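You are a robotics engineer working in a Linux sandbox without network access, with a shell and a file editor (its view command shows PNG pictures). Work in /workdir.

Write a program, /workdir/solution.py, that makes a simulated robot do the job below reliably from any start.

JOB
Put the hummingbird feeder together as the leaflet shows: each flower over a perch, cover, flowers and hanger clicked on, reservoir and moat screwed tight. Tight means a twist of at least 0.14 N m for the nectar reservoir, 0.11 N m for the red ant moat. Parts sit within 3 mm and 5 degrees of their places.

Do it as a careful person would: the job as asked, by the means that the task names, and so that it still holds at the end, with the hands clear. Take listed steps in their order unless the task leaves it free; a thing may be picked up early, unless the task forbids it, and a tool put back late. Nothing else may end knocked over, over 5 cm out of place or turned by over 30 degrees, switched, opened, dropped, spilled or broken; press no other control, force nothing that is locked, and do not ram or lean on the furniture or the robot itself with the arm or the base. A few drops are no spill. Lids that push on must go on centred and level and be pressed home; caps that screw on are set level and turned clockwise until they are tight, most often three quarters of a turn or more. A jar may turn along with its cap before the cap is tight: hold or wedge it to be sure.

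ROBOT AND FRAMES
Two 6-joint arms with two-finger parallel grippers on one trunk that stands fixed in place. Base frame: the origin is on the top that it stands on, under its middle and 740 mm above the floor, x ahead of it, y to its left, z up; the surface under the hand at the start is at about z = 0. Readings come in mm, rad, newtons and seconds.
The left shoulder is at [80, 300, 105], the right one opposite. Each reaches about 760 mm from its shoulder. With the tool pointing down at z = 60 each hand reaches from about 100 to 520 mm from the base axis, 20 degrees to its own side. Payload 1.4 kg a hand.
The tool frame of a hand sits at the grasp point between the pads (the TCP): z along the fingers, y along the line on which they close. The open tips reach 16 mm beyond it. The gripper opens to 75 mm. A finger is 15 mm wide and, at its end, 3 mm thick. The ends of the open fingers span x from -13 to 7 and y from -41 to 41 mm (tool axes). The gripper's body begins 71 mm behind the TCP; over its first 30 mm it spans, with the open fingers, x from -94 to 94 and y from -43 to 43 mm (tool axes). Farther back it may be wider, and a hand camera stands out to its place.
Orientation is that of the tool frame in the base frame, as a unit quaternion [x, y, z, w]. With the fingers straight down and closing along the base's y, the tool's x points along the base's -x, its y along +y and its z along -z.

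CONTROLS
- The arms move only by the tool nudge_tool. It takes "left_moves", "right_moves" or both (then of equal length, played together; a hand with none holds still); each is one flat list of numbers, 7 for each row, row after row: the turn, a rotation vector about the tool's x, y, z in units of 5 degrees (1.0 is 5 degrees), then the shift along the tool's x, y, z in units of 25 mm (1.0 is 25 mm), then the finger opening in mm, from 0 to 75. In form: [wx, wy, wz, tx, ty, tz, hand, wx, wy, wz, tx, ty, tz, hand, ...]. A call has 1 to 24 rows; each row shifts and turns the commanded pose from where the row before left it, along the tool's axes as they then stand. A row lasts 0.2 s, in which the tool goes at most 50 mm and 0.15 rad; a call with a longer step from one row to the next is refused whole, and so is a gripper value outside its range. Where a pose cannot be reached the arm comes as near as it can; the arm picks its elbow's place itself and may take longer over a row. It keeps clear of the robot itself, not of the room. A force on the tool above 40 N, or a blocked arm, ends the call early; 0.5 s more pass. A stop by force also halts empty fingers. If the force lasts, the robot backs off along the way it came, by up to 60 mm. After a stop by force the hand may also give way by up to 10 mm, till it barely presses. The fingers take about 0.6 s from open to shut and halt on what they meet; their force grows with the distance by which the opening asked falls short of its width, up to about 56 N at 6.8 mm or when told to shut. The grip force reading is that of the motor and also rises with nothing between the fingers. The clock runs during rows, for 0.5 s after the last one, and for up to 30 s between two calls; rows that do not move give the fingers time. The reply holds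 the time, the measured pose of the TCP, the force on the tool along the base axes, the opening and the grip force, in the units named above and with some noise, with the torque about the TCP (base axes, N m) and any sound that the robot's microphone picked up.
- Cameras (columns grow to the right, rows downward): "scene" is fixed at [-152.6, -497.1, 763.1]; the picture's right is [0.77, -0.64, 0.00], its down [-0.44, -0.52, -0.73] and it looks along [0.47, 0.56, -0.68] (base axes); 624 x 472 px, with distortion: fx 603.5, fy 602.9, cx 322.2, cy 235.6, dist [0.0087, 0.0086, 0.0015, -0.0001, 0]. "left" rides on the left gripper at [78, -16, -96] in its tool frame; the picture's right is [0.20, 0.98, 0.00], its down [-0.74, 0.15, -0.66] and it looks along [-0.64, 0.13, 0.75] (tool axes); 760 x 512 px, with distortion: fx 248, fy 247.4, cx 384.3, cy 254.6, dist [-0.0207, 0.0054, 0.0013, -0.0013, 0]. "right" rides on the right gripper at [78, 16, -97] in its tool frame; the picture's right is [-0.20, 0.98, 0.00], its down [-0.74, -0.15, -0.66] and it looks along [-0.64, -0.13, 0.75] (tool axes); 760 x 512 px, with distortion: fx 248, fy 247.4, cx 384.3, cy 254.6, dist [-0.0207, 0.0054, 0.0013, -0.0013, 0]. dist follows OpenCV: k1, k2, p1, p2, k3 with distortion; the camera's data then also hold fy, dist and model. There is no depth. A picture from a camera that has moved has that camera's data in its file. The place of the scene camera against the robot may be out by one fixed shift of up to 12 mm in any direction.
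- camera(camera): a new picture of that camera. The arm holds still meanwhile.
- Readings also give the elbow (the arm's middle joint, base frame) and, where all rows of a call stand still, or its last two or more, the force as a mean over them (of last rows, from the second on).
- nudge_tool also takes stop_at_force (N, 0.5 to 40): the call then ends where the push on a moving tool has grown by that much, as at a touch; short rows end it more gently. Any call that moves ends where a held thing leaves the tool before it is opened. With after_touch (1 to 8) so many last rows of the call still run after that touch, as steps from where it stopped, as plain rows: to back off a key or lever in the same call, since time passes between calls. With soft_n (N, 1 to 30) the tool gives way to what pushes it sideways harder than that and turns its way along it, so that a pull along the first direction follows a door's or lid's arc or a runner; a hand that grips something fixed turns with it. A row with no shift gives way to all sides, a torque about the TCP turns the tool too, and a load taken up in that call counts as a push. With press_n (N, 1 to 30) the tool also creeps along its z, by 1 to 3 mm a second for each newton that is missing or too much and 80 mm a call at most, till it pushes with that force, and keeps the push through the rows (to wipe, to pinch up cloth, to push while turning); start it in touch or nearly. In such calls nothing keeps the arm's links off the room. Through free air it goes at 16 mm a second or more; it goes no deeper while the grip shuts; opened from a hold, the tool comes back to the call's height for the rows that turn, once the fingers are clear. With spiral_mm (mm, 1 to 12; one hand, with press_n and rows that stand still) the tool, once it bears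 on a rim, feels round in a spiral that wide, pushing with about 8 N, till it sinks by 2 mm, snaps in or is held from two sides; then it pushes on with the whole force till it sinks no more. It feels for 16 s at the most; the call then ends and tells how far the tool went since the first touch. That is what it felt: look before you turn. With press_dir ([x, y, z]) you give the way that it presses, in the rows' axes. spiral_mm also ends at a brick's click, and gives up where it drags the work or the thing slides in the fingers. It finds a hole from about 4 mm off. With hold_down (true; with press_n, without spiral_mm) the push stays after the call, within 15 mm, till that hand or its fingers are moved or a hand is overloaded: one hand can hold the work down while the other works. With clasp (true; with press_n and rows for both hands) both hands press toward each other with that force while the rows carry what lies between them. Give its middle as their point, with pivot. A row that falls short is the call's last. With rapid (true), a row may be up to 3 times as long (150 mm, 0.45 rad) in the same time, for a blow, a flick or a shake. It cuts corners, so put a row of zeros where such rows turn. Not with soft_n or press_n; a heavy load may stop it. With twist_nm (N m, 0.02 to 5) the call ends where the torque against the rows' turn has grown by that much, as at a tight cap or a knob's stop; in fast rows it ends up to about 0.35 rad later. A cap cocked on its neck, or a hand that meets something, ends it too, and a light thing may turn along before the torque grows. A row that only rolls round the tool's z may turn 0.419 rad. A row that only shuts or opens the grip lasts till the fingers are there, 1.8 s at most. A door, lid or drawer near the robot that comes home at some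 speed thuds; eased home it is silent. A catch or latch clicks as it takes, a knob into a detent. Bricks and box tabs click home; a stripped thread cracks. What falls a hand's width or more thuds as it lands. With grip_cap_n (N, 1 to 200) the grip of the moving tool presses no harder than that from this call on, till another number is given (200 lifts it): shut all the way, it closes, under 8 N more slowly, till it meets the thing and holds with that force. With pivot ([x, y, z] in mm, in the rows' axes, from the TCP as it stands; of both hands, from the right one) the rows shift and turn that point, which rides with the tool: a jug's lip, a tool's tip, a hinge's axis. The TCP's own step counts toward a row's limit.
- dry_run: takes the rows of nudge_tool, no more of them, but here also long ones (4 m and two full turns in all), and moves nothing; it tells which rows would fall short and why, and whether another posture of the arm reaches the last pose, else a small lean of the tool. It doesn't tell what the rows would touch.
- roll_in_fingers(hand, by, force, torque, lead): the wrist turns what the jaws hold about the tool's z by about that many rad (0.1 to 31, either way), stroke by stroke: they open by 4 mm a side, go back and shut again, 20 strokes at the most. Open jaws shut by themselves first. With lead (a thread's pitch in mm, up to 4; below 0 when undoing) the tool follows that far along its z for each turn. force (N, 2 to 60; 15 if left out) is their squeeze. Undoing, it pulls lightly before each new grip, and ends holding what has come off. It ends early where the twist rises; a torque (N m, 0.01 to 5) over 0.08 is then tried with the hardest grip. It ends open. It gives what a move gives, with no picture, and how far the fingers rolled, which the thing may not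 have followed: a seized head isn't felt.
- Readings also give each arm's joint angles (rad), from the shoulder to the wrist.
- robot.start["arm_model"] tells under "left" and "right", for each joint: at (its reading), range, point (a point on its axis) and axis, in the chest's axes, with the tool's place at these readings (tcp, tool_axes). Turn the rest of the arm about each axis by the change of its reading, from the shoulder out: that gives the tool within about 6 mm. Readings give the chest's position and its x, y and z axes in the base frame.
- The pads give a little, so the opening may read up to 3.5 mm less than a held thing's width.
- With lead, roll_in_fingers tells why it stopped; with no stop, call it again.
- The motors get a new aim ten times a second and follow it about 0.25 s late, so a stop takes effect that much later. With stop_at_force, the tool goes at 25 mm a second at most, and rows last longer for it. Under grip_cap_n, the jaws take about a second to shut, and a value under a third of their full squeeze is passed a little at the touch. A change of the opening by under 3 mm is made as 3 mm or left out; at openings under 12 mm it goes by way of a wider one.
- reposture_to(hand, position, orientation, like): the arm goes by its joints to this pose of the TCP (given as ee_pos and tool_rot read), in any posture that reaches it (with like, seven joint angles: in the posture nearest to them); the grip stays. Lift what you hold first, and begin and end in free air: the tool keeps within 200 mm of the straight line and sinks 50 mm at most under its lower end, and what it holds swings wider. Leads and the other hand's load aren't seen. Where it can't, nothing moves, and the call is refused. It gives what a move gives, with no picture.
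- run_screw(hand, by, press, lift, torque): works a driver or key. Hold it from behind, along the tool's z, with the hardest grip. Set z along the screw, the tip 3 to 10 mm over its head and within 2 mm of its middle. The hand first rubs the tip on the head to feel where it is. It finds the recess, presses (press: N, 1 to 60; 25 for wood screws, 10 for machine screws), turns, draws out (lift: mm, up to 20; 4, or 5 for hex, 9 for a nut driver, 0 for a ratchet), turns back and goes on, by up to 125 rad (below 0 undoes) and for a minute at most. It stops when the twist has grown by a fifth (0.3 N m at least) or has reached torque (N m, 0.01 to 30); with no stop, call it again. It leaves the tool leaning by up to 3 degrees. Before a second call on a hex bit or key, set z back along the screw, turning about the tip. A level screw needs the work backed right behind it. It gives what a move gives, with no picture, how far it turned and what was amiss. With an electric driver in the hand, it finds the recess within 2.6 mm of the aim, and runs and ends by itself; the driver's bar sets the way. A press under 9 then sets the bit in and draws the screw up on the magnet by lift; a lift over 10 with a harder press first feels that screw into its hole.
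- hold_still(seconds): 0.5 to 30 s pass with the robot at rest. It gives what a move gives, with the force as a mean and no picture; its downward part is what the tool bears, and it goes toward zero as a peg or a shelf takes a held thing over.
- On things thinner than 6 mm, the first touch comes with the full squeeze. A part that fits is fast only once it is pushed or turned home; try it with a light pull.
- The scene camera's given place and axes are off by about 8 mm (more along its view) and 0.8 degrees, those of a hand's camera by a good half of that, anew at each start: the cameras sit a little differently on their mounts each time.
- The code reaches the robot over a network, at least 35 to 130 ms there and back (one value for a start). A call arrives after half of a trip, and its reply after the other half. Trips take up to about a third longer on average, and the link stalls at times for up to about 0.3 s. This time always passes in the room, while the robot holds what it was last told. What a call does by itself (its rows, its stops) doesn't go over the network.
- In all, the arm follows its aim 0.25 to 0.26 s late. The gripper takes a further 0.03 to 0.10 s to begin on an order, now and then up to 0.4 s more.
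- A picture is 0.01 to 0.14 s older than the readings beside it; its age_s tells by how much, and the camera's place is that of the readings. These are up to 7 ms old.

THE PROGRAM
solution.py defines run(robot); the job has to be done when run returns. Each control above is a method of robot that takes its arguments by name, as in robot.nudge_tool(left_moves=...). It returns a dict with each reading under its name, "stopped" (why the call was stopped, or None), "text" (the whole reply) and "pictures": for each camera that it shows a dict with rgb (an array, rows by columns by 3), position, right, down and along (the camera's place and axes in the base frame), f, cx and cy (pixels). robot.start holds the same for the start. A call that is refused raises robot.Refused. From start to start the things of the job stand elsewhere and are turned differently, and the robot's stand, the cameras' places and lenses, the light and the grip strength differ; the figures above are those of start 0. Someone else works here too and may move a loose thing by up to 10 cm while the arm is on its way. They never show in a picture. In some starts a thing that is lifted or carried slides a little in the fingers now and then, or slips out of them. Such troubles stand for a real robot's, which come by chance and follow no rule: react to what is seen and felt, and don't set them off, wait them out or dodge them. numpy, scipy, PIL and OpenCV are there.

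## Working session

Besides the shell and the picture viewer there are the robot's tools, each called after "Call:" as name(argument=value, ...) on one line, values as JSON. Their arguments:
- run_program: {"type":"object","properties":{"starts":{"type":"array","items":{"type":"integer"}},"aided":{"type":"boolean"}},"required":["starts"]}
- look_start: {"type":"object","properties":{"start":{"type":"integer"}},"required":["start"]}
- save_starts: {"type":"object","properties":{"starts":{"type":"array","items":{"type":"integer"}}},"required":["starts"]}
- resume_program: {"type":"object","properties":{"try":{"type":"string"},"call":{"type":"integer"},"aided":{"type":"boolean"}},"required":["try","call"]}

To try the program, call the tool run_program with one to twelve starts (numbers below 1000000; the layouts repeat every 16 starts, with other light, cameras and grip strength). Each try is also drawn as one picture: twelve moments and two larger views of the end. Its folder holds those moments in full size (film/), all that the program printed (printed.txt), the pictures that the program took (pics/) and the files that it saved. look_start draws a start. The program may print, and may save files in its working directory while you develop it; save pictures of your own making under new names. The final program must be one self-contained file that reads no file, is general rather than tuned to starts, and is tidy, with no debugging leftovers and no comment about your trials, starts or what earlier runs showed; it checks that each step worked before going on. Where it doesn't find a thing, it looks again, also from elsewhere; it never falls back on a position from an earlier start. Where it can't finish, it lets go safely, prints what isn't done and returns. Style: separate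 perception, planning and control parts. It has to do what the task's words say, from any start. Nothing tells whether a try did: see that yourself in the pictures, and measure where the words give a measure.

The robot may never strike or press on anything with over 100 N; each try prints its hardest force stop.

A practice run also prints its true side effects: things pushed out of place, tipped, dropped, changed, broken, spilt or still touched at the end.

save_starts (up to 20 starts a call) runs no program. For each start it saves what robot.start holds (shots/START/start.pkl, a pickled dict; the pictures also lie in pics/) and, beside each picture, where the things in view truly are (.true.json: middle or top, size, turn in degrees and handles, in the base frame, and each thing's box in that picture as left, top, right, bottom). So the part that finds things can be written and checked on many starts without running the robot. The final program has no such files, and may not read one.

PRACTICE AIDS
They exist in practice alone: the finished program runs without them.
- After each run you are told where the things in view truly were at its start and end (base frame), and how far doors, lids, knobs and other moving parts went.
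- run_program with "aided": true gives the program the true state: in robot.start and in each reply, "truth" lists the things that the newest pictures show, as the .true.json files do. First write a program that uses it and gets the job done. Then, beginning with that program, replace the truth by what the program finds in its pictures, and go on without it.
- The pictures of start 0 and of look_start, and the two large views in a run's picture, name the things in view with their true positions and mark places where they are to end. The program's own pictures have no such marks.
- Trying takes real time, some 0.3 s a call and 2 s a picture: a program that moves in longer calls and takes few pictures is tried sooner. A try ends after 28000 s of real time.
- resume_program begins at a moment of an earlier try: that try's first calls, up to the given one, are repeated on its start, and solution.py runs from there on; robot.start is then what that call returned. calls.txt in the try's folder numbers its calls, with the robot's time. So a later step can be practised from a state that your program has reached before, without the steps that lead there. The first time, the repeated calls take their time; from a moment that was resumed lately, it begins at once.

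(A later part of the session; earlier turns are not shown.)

View /tmp/s.png

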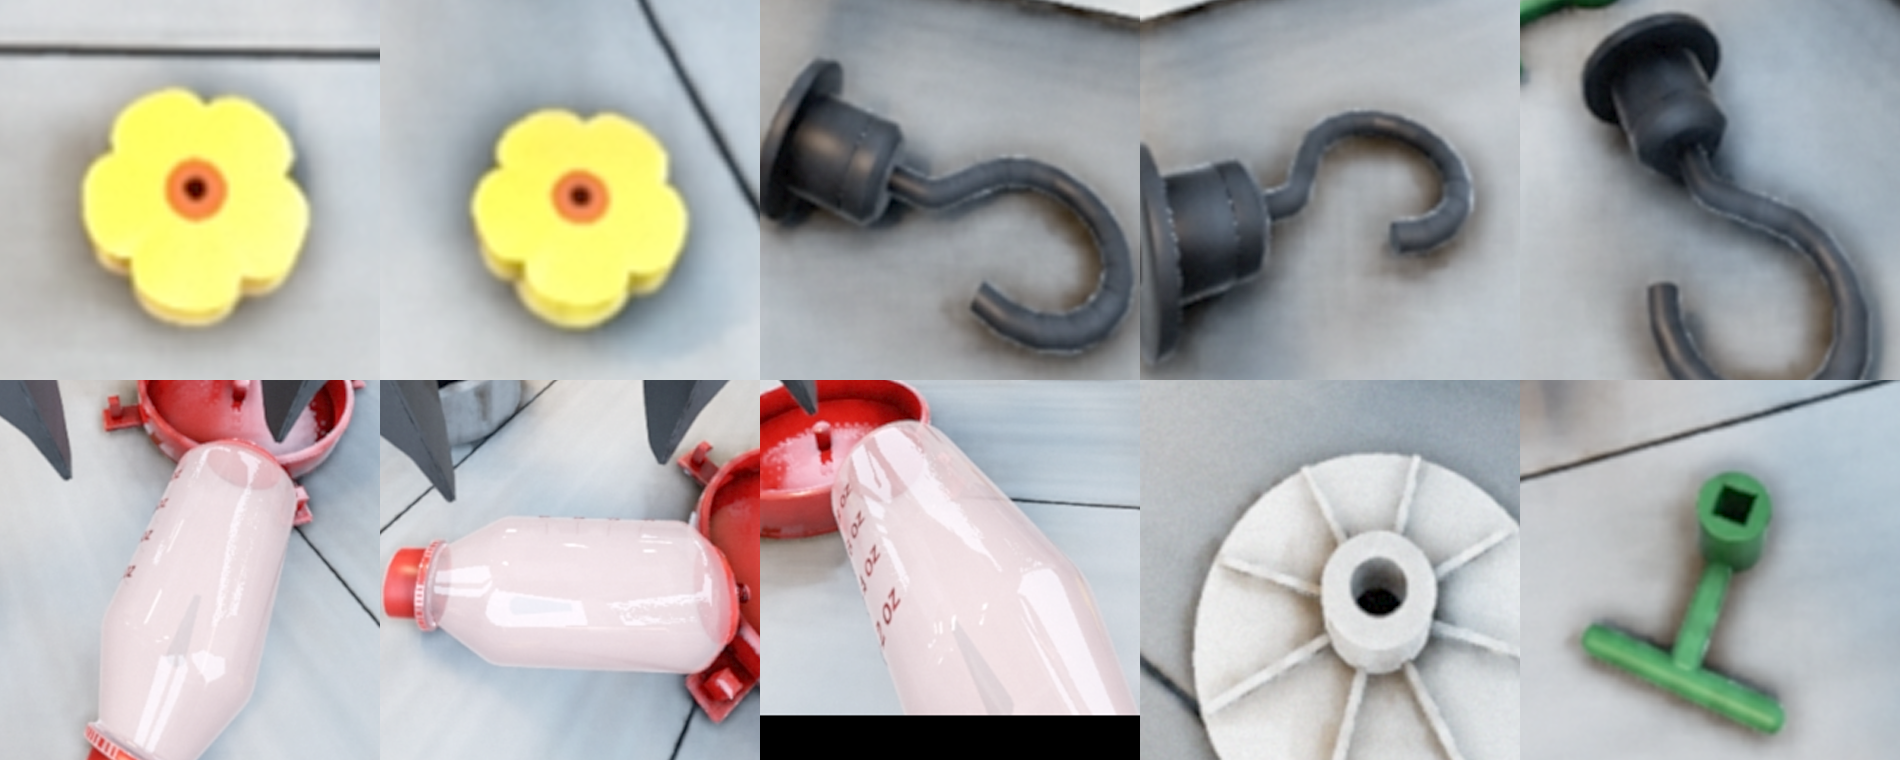

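```bash
cd /workdir && ls -la . src dev build 2>/dev/null | head -100 && cat dev/build.py && cat src/00_head.py src/10_geometry.py
```

```text
.:
total 48
drwxr-xr-x  9 agent agent 4096 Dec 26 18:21 .
drwxr-xr-x 22 root  root  4096 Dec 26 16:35 ..
drwxr-xr-x  3 agent agent 4096 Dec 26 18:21 build
drwxr-xr-x  3 agent agent 4096 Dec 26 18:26 dev
-rw-r--r--  1 agent agent  610 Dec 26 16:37 lay.py
-rw-r--r--  1 agent agent 1459 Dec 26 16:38 map.py
drwxr-xr-x  2 agent agent 4096 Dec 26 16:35 pics
drwxr-xr-x 59 agent agent 4096 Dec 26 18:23 runs
drwxr-xr-x 18 agent agent 4096 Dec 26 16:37 shots
-rw-r--r--  1 agent agent 2002 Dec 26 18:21 solution.py
drwxr-xr-x  2 agent agent 4096 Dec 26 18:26 src
drwxr-xr-x  3 agent agent 4096 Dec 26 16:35 start0

build:
total 32
drwxr-xr-x 3 agent agent  4096 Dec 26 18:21 .
drwxr-xr-x 9 agent agent  4096 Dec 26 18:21 ..
drwxr-xr-x 2 agent agent  4096 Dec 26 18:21 __pycache__
-rw-r--r-- 1 agent agent 19493 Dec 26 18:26 core.py

dev:
total 84
drwxr-xr-x 3 agent agent 4096 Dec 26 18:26 .
drwxr-xr-x 9 agent agent 4096 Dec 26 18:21 ..
drwxr-xr-x 2 agent agent 4096 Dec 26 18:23 __pycache__
-rw-r--r-- 1 agent agent 5315 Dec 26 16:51 ba.py
-rw-r--r-- 1 agent agent 1458 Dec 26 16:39 base0.py
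-rw-r--r-- 1 agent agent  301 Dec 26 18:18 build.py
-rw-r--r-- 1 agent agent 6227 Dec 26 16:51 eng.py
-rw-r--r-- 1 agent agent 2395 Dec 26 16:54 errm.py
-rw-r--r-- 1 agent agent 4573 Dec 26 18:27 fitfing.py
-rw-r--r-- 1 agent agent  876 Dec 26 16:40 kin0.py
-rw-r--r-- 1 agent agent 4240 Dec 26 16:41 lib1.py
-rw-r--r-- 1 agent agent 7882 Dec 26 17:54 lib2.py
-rw-r--r-- 1 agent agent 3709 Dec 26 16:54 shapes.py
-rw-r--r-- 1 agent agent 1637 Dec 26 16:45 sheet.py
-rw-r--r-- 1 agent agent  867 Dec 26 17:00 show.py
-rw-r--r-- 1 agent agent  785 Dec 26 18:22 tape.py

src:
total 32
drwxr-xr-x 2 agent agent 4096 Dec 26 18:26 .
drwxr-xr-x 9 agent agent 4096 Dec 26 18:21 ..
-rw-r--r-- 1 agent agent  841 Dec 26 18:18 00_head.py
-rw-r--r-- 1 agent agent 7709 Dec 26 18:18 10_geometry.py
-rw-r--r-- 1 agent agent 3508 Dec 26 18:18 30_kinematics.py
-rw-r--r-- 1 agent agent 7429 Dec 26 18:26 40_edges.py
import glob,sys
parts=[open(f).read().rstrip('\n') for f in sorted(glob.glob('/workdir/src/[0-9]*.py'))]
src='\n\n\n'.join(parts)+'\n'
open('/workdir/build/core.py','w').write(src)
if len(sys.argv)>1 and sys.argv[1]=='final': open('/workdir/solution.py','w').write(src)
print(src.count('\n'),'lines')
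"""Assemble the hummingbird feeder with two arms.

Parts of the program, in this order:
  models      geometry, the shapes of the parts, the kinematics of the arms
  perception  colour search, edge fitting, and a filter that keeps parts and arms calibrated
  planning    collision checks, grasps and regrasps, paths, viewpoints, the work spot
  control     joint-space motion, gripping, lowering, pressing, turning
  task        the steps of the leaflet, each with its check and its recovery

Lengths are in mm, forces in N, torques in N m, angles in rad unless a name says degrees.
"""
from dataclasses import dataclass, field
from functools import cached_property, lru_cache

import cv2
import numpy as np
from scipy.sparse.csgraph import dijkstra
from scipy.spatial import ConvexHull, cKDTree
from scipy.spatial.transform import Rotation
# ======================================================================================
# Models: geometry
# ======================================================================================

DEG = np.pi / 180
X, Y, Z = 0, 1, 2
UP = np.array([0.0, 0.0, 1.0])


def norm(v):
    return np.linalg.norm(v, axis=-1)


def wrap(angle, period=2 * np.pi):
    return (angle + period / 2) % period - period / 2


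def shift(offset):
    """Translation(s) as 4x4 pose(s)."""
    offset = np.asarray(offset, float)
    pose = np.tile(np.eye(4), offset.shape[:-1] + (1, 1))
    pose[..., :offset.shape[-1], 3] = offset
    return pose


def spin(angle, axis=Z):
    """Rotation(s) about a coordinate axis as 4x4 pose(s)."""
    pose = np.tile(np.eye(4), np.shape(angle) + (1, 1))
    i, j = (axis + 1) % 3, (axis + 2) % 3
    pose[..., i, i] = pose[..., j, j] = np.cos(angle)
    pose[..., j, i] = np.sin(angle)
    pose[..., i, j] = -pose[..., j, i]
    return pose


def raised(pose, height):
    return shift(np.multiply.outer(height, UP)) @ pose


def turned(pose, angle, centre):
    """The pose turned about the vertical through a point."""
    return shift(centre) @ spin(angle) @ shift(-centre) @ pose


def inverse(pose):
    result = np.zeros_like(pose)
    result[..., :3, :3] = np.swapaxes(pose[..., :3, :3], -1, -2)
    result[..., :3, 3] = -(result[..., :3, :3] @ pose[..., :3, 3:])[..., 0]
    result[..., 3, 3] = 1
    return result


def apply(pose, points):
    """Points (n, 3) or one point carried by one pose or by a stack of poses."""
    points = np.asarray(points, float)
    moved = points @ np.swapaxes(pose[..., :3, :3], -1, -2)
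    return moved + (pose[..., None, :3, 3] if points.ndim > 1 else pose[..., :3, 3])


def from_twist(twist):
    """Pose of a twist: rotation vector, then translation."""
    pose = shift(twist[3:])
    pose[:3, :3] = cv2.Rodrigues(np.array(twist[:3], float))[0]
    return pose


def to_twist(pose):
    return np.r_[Rotation.from_matrix(pose[:3, :3]).as_rotvec(), pose[:3, 3]]


def adjoint(pose):
    """Matrix that carries a twist from the pose's own frame into the outer one."""
    rotation, result = pose[:3, :3], np.zeros((6, 6))
    result[:3, :3] = result[3:, 3:] = rotation
    result[3:, :3] = np.cross(pose[:3, 3], rotation.T).T
    return result


def between(start, end, share):
    return start @ from_twist(to_twist(inverse(start) @ end) * share)


def heading(rotation):
    """Angle of the turn about the vertical that comes nearest to a rotation."""
    return np.arctan2(rotation[..., 1, 0] - rotation[..., 0, 1], rotation[..., 0, 0] + rotation[..., 1, 1])


def angle_between(a, b):
    return np.arccos(np.clip((a * b).sum(-1) / (norm(a) * norm(b)), -1, 1))


def tool_down(yaw, pitch):
    """Tool orientation: fingers down, swung forward by pitch, facing along yaw."""
    return spin(yaw) @ spin(np.pi - np.asarray(pitch), Y)


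def lattice(*axes):
    """All combinations of the values on the axes, one per row."""
    return np.stack(np.meshgrid(*axes, indexing="ij"), -1).reshape(-1, len(axes)).astype(float)


def circle(count, radius=1.0):
    angles = np.arange(count) * 2 * np.pi / count
    return np.c_[np.cos(angles), np.sin(angles)] * np.reshape(radius, (-1, 1))


def loft(rings):
    """Closed surface (vertices, triangles) over rings that run counter-clockwise."""
    rings = np.asarray(rings, float)
    count, size = rings.shape[:2]
    vertices = np.vstack([rings.reshape(-1, 3), rings[0].mean(0), rings[-1].mean(0)])
    i = np.arange(size)
    j, last = (i + 1) % size, (count - 1) * size
    faces = [np.c_[np.full(size, count * size), j, i], np.c_[np.full(size, count * size + 1), last + i, last + j]]
    for low in range(0, last, size):
        faces += [np.c_[i, j, size + j] + low, np.c_[i, size + j, size + i] + low]
    return vertices, np.vstack(faces)


def level(outline, z):
    return np.c_[outline, np.full(len(outline), z)]


def lathe(profile, sides):
    """Body of revolution about z from (radius, z) pairs."""
    return loft([level(circle(sides, radius * (1 + (np.pi / sides) ** 2 / 3)), z) for radius, z in profile])


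def box(xs, ys, zs):
    outline = [(xs[0], ys[0]), (xs[1], ys[0]), (xs[1], ys[1]), (xs[0], ys[1])]
    return loft([level(outline, z) for z in zs])


def wire(path, radius, sides=12):
    """Round wire along a path of (x, z) points."""
    path = np.insert(np.array(path, float), Y, 0, axis=1)
    tangents, across = np.gradient(path, axis=0), np.array([0, 1.0, 0])
    normals = np.cross(across, tangents / norm(tangents)[:, None])
    return loft([point + circle(sides, radius) @ [normal, across] for point, normal in zip(path, normals)])


def placed(pose, piece):
    vertices, faces = piece
    return apply(pose, vertices), faces if np.linalg.det(pose) > 0 else faces[:, ::-1]


class Shape:
    """Triangle mesh made of closed pieces, for drawing outlines and measuring distances."""

    def __init__(self, pieces, grain=1.5):
        starts = np.cumsum([0] + [len(vertices) for vertices, _ in pieces])
        self.vertices = np.vstack([vertices for vertices, _ in pieces])
        self.faces = np.vstack([faces + start for (_, faces), start in zip(pieces, starts)])
        a, b, c = self.vertices[self.faces].transpose(1, 0, 2)
        self.normals = np.cross(b - a, c - a)
        self.normals /= norm(self.normals)[:, None] + 1e-12
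        self.offsets = (self.normals * a).sum(1)
        halves = np.vstack([self.faces[:, pair] for pair in ([0, 1], [1, 2], [2, 0])])
        order = np.lexsort((halves[:, 0] > halves[:, 1], halves.max(1), halves.min(1)))
        sides = (order % len(self.faces)).reshape(-1, 2)
        bend = (self.normals[sides[:, 0]] * self.normals[sides[:, 1]]).sum(1)
        bent = bend < 0.99999
        self.edges, self.edge_faces, self.creases = halves[order][::2][bent], sides[bent], bend[bent] < 0.72
        self.low, self.high = self.vertices.min(0), self.vertices.max(0)
        self.middle = (self.low + self.high) / 2
        self.radius = norm(self.vertices - self.middle).max()
        self.grain = grain

    def facing(self, eye):
        return self.normals @ eye > self.offsets

    @lru_cache(maxsize=None)
    def samples(self, spacing):
        """Points all over the surface, about one for each cube of that size."""
        corners = self.vertices[self.faces]
        counts = np.ceil(norm(corners - np.roll(corners, 1, 1)).max(1) * 1.5 / spacing).astype(int)
        points = [self.vertices]
        for count in np.unique(counts):
            grid = lattice(np.arange(count + 1), np.arange(count + 1))
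            weights = np.c_[grid, count - grid.sum(1)][grid.sum(1) <= count] / count
            points.append((weights @ corners[counts == count]).reshape(-1, 3))
        points = np.vstack(points)
        cells = np.floor((points - self.low) / spacing) @ [1, 1 << 12, 1 << 24]
        return points[np.unique(cells, return_index=True)[1]]

    @cached_property
    def tree(self):
        return cKDTree(self.samples(self.grain), compact_nodes=False, balanced_tree=False)

    def gaps(self, points, radii, limit):
        """Distances of spheres (in the shape's frame) from the surface, up to a limit."""
        radii = np.broadcast_to(radii, points.shape[:-1])
        result = np.full(radii.shape, float(limit))
        near = norm(points - np.clip(points, self.low, self.high)) < radii + limit
        for chosen in (near & (radii <= 8), near & (radii > 8)):
            if chosen.any():
                found = self.tree.query(points[chosen], eps=0.05, distance_upper_bound=radii[chosen].max() + limit)[0]
                result[chosen] = np.minimum(found - radii[chosen], limit)
        return result
```

```bash
cd /workdir && cat src/30_kinematics.py src/40_edges.py && cat dev/tape.py && cat solution.py
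```

```text
# ======================================================================================
# Models: the arms
# ======================================================================================

SIDES = {"left": 1, "right": -1}
JOINT_AXES = (Z, Y, Y, Y, X, Z)
JOINT_PLACES = np.array([[0, 0, 105], [20, 0, 0], [0, 0, 264], [-60, 0, 245], [0, 0, 74], [0, 0, 0]], float)
TOOL_PLACE = np.array([44, 0, 166.3])
JOINT_LOW = np.array([-2.58, -1.535, 0.035, -1.535, -1.535, -2.059])
JOINT_HIGH = np.array([2.58, 2.059, 3.054, 1.535, 1.535, 2.059])
LINK_WEIGHTS = 9.81 * np.array([0, 1.47, 0.98, 0.47, 0.4, 0.6])
LINK_CENTRES = np.array([[0, 0, 0], [0, 0, 132], [-30, 0, 122], [0, 0, 37], [0, 0, 15], [0, 0, 70]], float)


def nominal_base(side):
    return shift([60, 300 * SIDES[side], 0])


def link_frames(q):
    """Frames of the six links and of the tool, relative to the arm's base: (..., 7, 4, 4)."""
    frames, frame = [], np.eye(4)
    for joint, axis in enumerate(JOINT_AXES):
        frame = frame @ shift(JOINT_PLACES[joint]) @ spin(q[..., joint], axis)
        frames.append(frame)
    return np.stack(frames + [frame @ shift(TOOL_PLACE)], -3)


def forward(q):
    return link_frames(q)[..., 6, :, :]


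def backward(tool):
    """Joint angles for tool pose(s) relative to the arm's base; NaN where out of reach."""
    x, y, z = np.moveaxis(apply(tool, -TOOL_PLACE) - JOINT_PLACES[0], -1, 0)
    pan = np.arctan2(y, x)
    hand = spin(-pan) @ tool
    tilt = (np.arctan2(hand[..., 0, 2], hand[..., 2, 2]) + 1) % (2 * np.pi) - 1
    out = np.hypot(x, y) - JOINT_PLACES[1, X] - JOINT_PLACES[4, Z] * np.sin(tilt)
    z = z - JOINT_PLACES[4, Z] * np.cos(tilt)
    upper, fore = norm(JOINT_PLACES[2:4])
    cosine = (out ** 2 + z ** 2 - upper ** 2 - fore ** 2) / (2 * upper * fore)
    bend = np.arccos(np.where(abs(cosine) < 0.985, cosine, np.nan))
    shoulder = np.arctan2(out, z) - np.arctan2(fore * np.sin(bend), upper + fore * cosine)
    elbow = bend + np.arctan2(-JOINT_PLACES[3, X], JOINT_PLACES[3, Z])
    return np.stack([pan, shoulder, elbow, tilt - shoulder - elbow, -np.arcsin(np.clip(hand[..., 1, 2], -1, 1)),
                     np.arctan2(hand[..., 1, 0], hand[..., 1, 1])], -1)


def joint_twists(frames):
    """Twist of each joint (6 x 6, one column a joint) in the frame that the frames are given in."""
    axes = frames[np.arange(6), :3, JOINT_AXES]
    return np.c_[axes, np.cross(frames[:6, :3, 3], axes)].T


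def joint_torques(frames, point, force):
    """Torques that a force at a point puts on the joints."""
    return joint_twists(frames).T @ np.r_[np.cross(point, force), force] / 1000


def gravity_torques(q):
    frames = link_frames(q)
    centres = np.einsum("lij,lj->li", frames[:6, :3, :3], LINK_CENTRES) + frames[:6, :3, 3]
    wrenches = np.c_[np.cross(UP, centres), np.tile(-UP, (6, 1))] * LINK_WEIGHTS[:, None]
    return np.triu(joint_twists(frames).T @ wrenches.T).sum(1) / 1000


def read_joints(side, reply):
    """Motor angles from a reply, sharpened with the finer reading of the tool's position."""
    angles, sign = reply[side + "_joint angles"], -SIDES[side]
    q = np.array([sign * angles[0], angles[1], angles[3], angles[4], sign * (angles[5] - np.pi / 2), sign * angles[6]])
    frames = nominal_base(side) @ link_frames(q)
    tip, twists = frames[6, :3, 3], joint_twists(frames)
    lever = twists[3:] + np.cross(twists[:3].T, tip).T
    return q + lever.T @ np.linalg.solve(lever @ lever.T + 1e5 * np.eye(3), reply[side + "_ee_pos"] - tip)
# ======================================================================================
# Perception: pictures and outlines
# ======================================================================================


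@lru_cache(maxsize=None)
def undistortion(fx, fy, cx, cy, distortion, size):
    matrix = np.array([[fx, 0, cx], [0, fy, cy], [0, 0, 1]])
    return cv2.initUndistortRectifyMap(matrix, np.array(distortion), None, matrix, size, cv2.CV_32FC1)


class Picture:
    """A camera picture, freed of lens distortion."""

    def __init__(self, camera, data):
        self.camera = camera
        self.focal = np.array([data["f"], data.get("fy", data["f"])], float)
        self.centre = np.array([data["cx"], data["cy"]], float)
        self.size = np.array(data["rgb"].shape[1::-1])
        maps = undistortion(*self.focal, *self.centre, tuple(data.get("dist", np.zeros(5))), tuple(self.size))
        self.rgb = cv2.remap(data["rgb"], *maps, cv2.INTER_CUBIC, borderMode=cv2.BORDER_REPLICATE).astype(np.float32)
        self.valid = (maps[0] > 1) & (maps[1] > 1) & (maps[0] < self.size[0] - 2) & (maps[1] < self.size[1] - 2)
        u, _, vt = np.linalg.svd(np.array([data["right"], data["down"], data["along"]], float).T)
        self.stated_pose = shift(data["position"])
        self.stated_pose[:3, :3] = u @ vt

    @cached_property
    def lab(self):
        return cv2.cvtColor(self.rgb / 255, cv2.COLOR_RGB2Lab)

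    def pixels(self, points):
        """Where points of the camera frame show in the picture."""
        return points[..., :2] / np.maximum(points[..., 2:], 1) * self.focal + self.centre

    def rays(self, pixels):
        slopes = (pixels - self.centre) / self.focal
        return np.concatenate([slopes, np.ones_like(slopes[..., :1])], -1)

    def inside(self, pixels, border):
        return ((pixels > border) & (pixels < self.size - 1 - border)).all(-1)


def sample(image, pixels):
    """Values of an image at a 2-D array of pixels; zero outside."""
    return cv2.remap(image, pixels.astype(np.float32), None, cv2.INTER_LINEAR)


def first_hits(slopes, solids):
    """Depth and index of the first of the solids (shape, pose in the camera) that each ray meets."""
    depths, owners = np.full(len(slopes), 1e6), np.full(len(slopes), -1)
    low, high = slopes.min(0), slopes.max(0)
    x, y = slopes.astype(np.float32).T[:, :, None]
    for index, (shape, pose) in enumerate(solids):
        vertices = apply(pose, shape.vertices)
        projected = vertices[:, :2] / np.maximum(vertices[:, 2:], 5)
        if (projected.min(0) > high).any() or (projected.max(0) < low).any():
            continue
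        faces = shape.faces[shape.facing(inverse(pose)[:3, 3])]
        faces = faces[(vertices[faces, 2] > 5).all(1)]
        corners = projected[faces]
        least, most = corners.min(1).astype(np.float32), corners.max(1).astype(np.float32)
        ray, face = np.nonzero((x >= least[:, 0]) & (x <= most[:, 0]) & (y >= least[:, 1]) & (y <= most[:, 1]))
        spokes = corners[face] - slopes[ray, None]
        a, b = spokes[:, [1, 2, 0]], spokes[:, [2, 0, 1]]
        areas = a[..., 1] * b[..., 0] - a[..., 0] * b[..., 1]
        hit = (areas >= 0).all(1) & (areas.sum(1) > 1e-14)
        found = np.full(len(slopes), 1e6)
        np.minimum.at(found, ray[hit], areas[hit].sum(1) / (areas[hit] / vertices[faces[face[hit]], 2]).sum(1))
        owners[found < depths] = index
        depths = np.minimum(depths, found)
    return depths, owners


@dataclass
class Outline:
    """Points on the visible edges of a solid, in its own frame."""
    points: np.ndarray
    normals: np.ndarray
    behind: np.ndarray

    def __getitem__(self, chosen):
        return Outline(self.points[chosen], self.normals[chosen], self.behind[chosen])

    def __len__(self):
        return len(self.points)


def trace(picture, solids, index, most=260):
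    """Outline of one of the solids, with the index of the solid that shows beyond each point."""
    shape, pose = solids[index]
    front = shape.facing(inverse(pose)[:3, 3])[shape.edge_faces]
    drawn = (front[:, 0] != front[:, 1]) | (front.all(1) & shape.creases)
    ends = apply(pose, shape.vertices)[np.where(front[:, :1], shape.edges, shape.edges[:, ::-1])[drawn]]
    ends = ends[(ends[..., 2] > 15).all(1) & picture.inside(picture.pixels(ends), -250).any(1)]
    along = np.diff(picture.pixels(ends), axis=1)[:, 0]
    lengths = norm(along) + 1e-9
    spacing = max(1.5, lengths.sum() / (2 * most))
    stations = np.arange(spacing / 2, lengths.sum(), spacing)
    edge = np.searchsorted(np.cumsum(lengths), stations)
    rest = ((np.cumsum(lengths)[edge] - stations) / lengths[edge])[:, None]
    points = ends[edge, 0] * rest + ends[edge, 1] * (1 - rest)
    normals = along[edge, ::-1] * [-1, 1] / lengths[edge, None]
    shown = picture.inside(picture.pixels(points), 7)
    points, normals = points[shown], normals[shown]
    if not len(points):
        return Outline(points, normals, np.zeros(0, int))
    steps = np.array([0.05, -0.05, 2.5, -1.0])[:, None, None] * normals / picture.focal
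    depths, owners = first_hits((points[:, :2] / points[:, 2:] + steps).reshape(-1, 2), solids)
    depths, owners = depths.reshape(4, -1) - points[:, 2], owners.reshape(4, -1)
    seen = (depths[:2].max(0) > -0.6) & (owners[3] == index) & ((owners[2] == index) | (depths[2] > -1))
    return Outline(apply(inverse(pose), points), normals, owners[2])[seen]


def edge_strengths(picture, pixels, normals, contrasts, reach):
    """Strength of the colour step at each half pixel along the normals.

    A contrast is the direction in Lab of the step that is expected outward, or zero for any step.
    """
    offsets = np.arange(-reach - 1.5, reach + 1.51, 0.5)
    sideways = np.array([-1.0, 0, 1])[:, None] * (normals[:, None, None, ::-1] * [1, -1])
    places = pixels[:, None, None] + offsets[:, None, None] * normals[:, None, None] + sideways
    colours = sample(picture.lab, places.reshape(len(pixels), -1, 2)).reshape(len(pixels), -1, 3, 3).mean(2)
    steps = (colours[:, 4:] - colours[:, :-4] + colours[:, 3:-1] - colours[:, 1:-3]) / 3
    strengths = norm(steps * [0.6, 1, 1])
    expected = np.sqrt(np.maximum((steps * contrasts[:, None]).sum(2), 0) * strengths)
    return offsets[2:-2], np.where(contrasts.any(1)[:, None], expected, strengths)


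def find_edges(picture, pixels, normals, contrasts, reach):
    """Offset along the normal and strength of the best edge near each pixel."""
    offsets, strengths = edge_strengths(picture, pixels, normals, contrasts, reach)
    middle = strengths[:, 1:-1]
    scores = middle * (middle >= strengths[:, :-2]) * (middle > strengths[:, 2:])
    best = (scores * np.exp(-0.5 * (offsets[1:-1] / reach) ** 2)).argmax(1) + 1
    before, peak, after = (strengths[np.arange(len(best)), best + k] for k in (-1, 0, 1))
    found = scores.max(1) > 0
    fine = np.where(found, 0.25 * (before - after) / np.minimum(before - 2 * peak + after, -1e-6), 0)
    return offsets[best] + fine, peak * found


def edge_jacobian(picture, pose, outline):
    """How far each outline point moves along its normal for a twist of the solid."""
    points = apply(pose, outline.points)
    scaled = outline.normals * picture.focal
    gradients = np.c_[scaled, -(scaled * points[:, :2]).sum(1) / points[:, 2]] / points[:, 2:] @ pose[:3, :3]
    return np.c_[np.cross(outline.points, gradients), gradients]
import pickle,time
class Recorder:
    """wraps the robot and appends every call to tape.pkl"""
    def __init__(s,robot,hide_truth=True):
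        s.note=None;s._r=robot;s.Refused=robot.Refused;s.n=0;s._f=open('tape.pkl','wb');s.truth=None;s.start=robot.start;s._put('start',{},robot.start);s.note=None
    def _put(s,name,kw,d):
        pickle.dump((name,kw,dict(d),s.note),s._f);s._f.flush()
        if d.get('truth') is not None: s.truth=d['truth']
    def __getattr__(s,name):
        def call(**kw):
            d=getattr(s._r,name)(**kw);s.n+=1;s._put(name,kw,d);return d
        return call
def read(path):
    out=[]
    with open(path,'rb') as f:
        while True:
            try: out.append(pickle.load(f))
            except (EOFError,pickle.UnpicklingError): return out
import sys;sys.path[:0]=['/workdir/build','/workdir/dev']
from core import *
from tape import Recorder
import time
POSES=[(12,230,200,20,-45),(0,270,250,38,0),(48,250,220,28,12),(58,190,160,5,35),(25,190,150,12,-80),(0,250,200,15,0)]
def survey_q(side,pan,r,z,pitch,yaw):
    s=-SIDES[side];return backward(spin(s*pan*DEG)@shift([r,0,z])@tool_down(s*yaw*DEG,pitch*DEG))
def run(robot):
    t0=time.time();print('begin',t0)
    r=Recorder(robot);rng=np.random.default_rng(1)
    for side in SIDES:
        aim=read_joints(side,robot.start)
        def go(q1,tag,tail=2,lead=.15):
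            nonlocal aim
            n=3
            while True:
                t=np.linspace(0,1,n+1);s=t*t*(3-2*t);qs=aim+s[:,None]*(q1-aim)
                qs[1:-1,3:]+=lead/.2*np.gradient(qs,axis=0)[1:-1,3:];qs=np.clip(qs,JOINT_LOW+.01,JOINT_HIGH-.01)
                P=forward(qs);tw=np.array([to_twist(a) for a in inverse(P[:-1])@P[1:]])
                if norm(tw[:,:3]).max()<.147 and norm(tw[:,3:]).max()<45: break
                n+=1
            rows=np.c_[np.vstack([tw,np.zeros((tail,6))])/([5*DEG]*3+[25]*3),np.full(n+tail,75)]
            r.note=(tag,side,aim.copy(),q1.copy())
            for i in range(0,len(rows),24):
                d=r.nudge_tool(**{side+'_moves':rows[i:i+24].ravel().tolist()})
                if d['stopped']: print('STOP',side,tag,d['stopped'])
            aim=q1
        for k,p in enumerate(POSES):
            go(survey_q(side,*p),'big');r.camera(camera=side)
            if k in(1,3): r.camera(camera='scene')
        q0=aim.copy()
        for k in range(6): go(q0+rng.normal(size=6)*([.01,.01,.01,.02,.02,.02])*(1 if k%2 else .4),'small',tail=1)
    print('end',time.time(),time.time()-t0)
if __name__=='__main__':
    np.set_printoptions(suppress=True,precision=2)
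    for p in POSES:
        q=survey_q('right',*p);F=nominal_base('right')@link_frames(q);print(q,((q>JOINT_LOW+.05)&(q<JOINT_HIGH-.05)).all(),F[2,:3,3],F[6,:3,3],apply(F[6],[[-94,0,-60],[78,16,-97]]).ravel())
```

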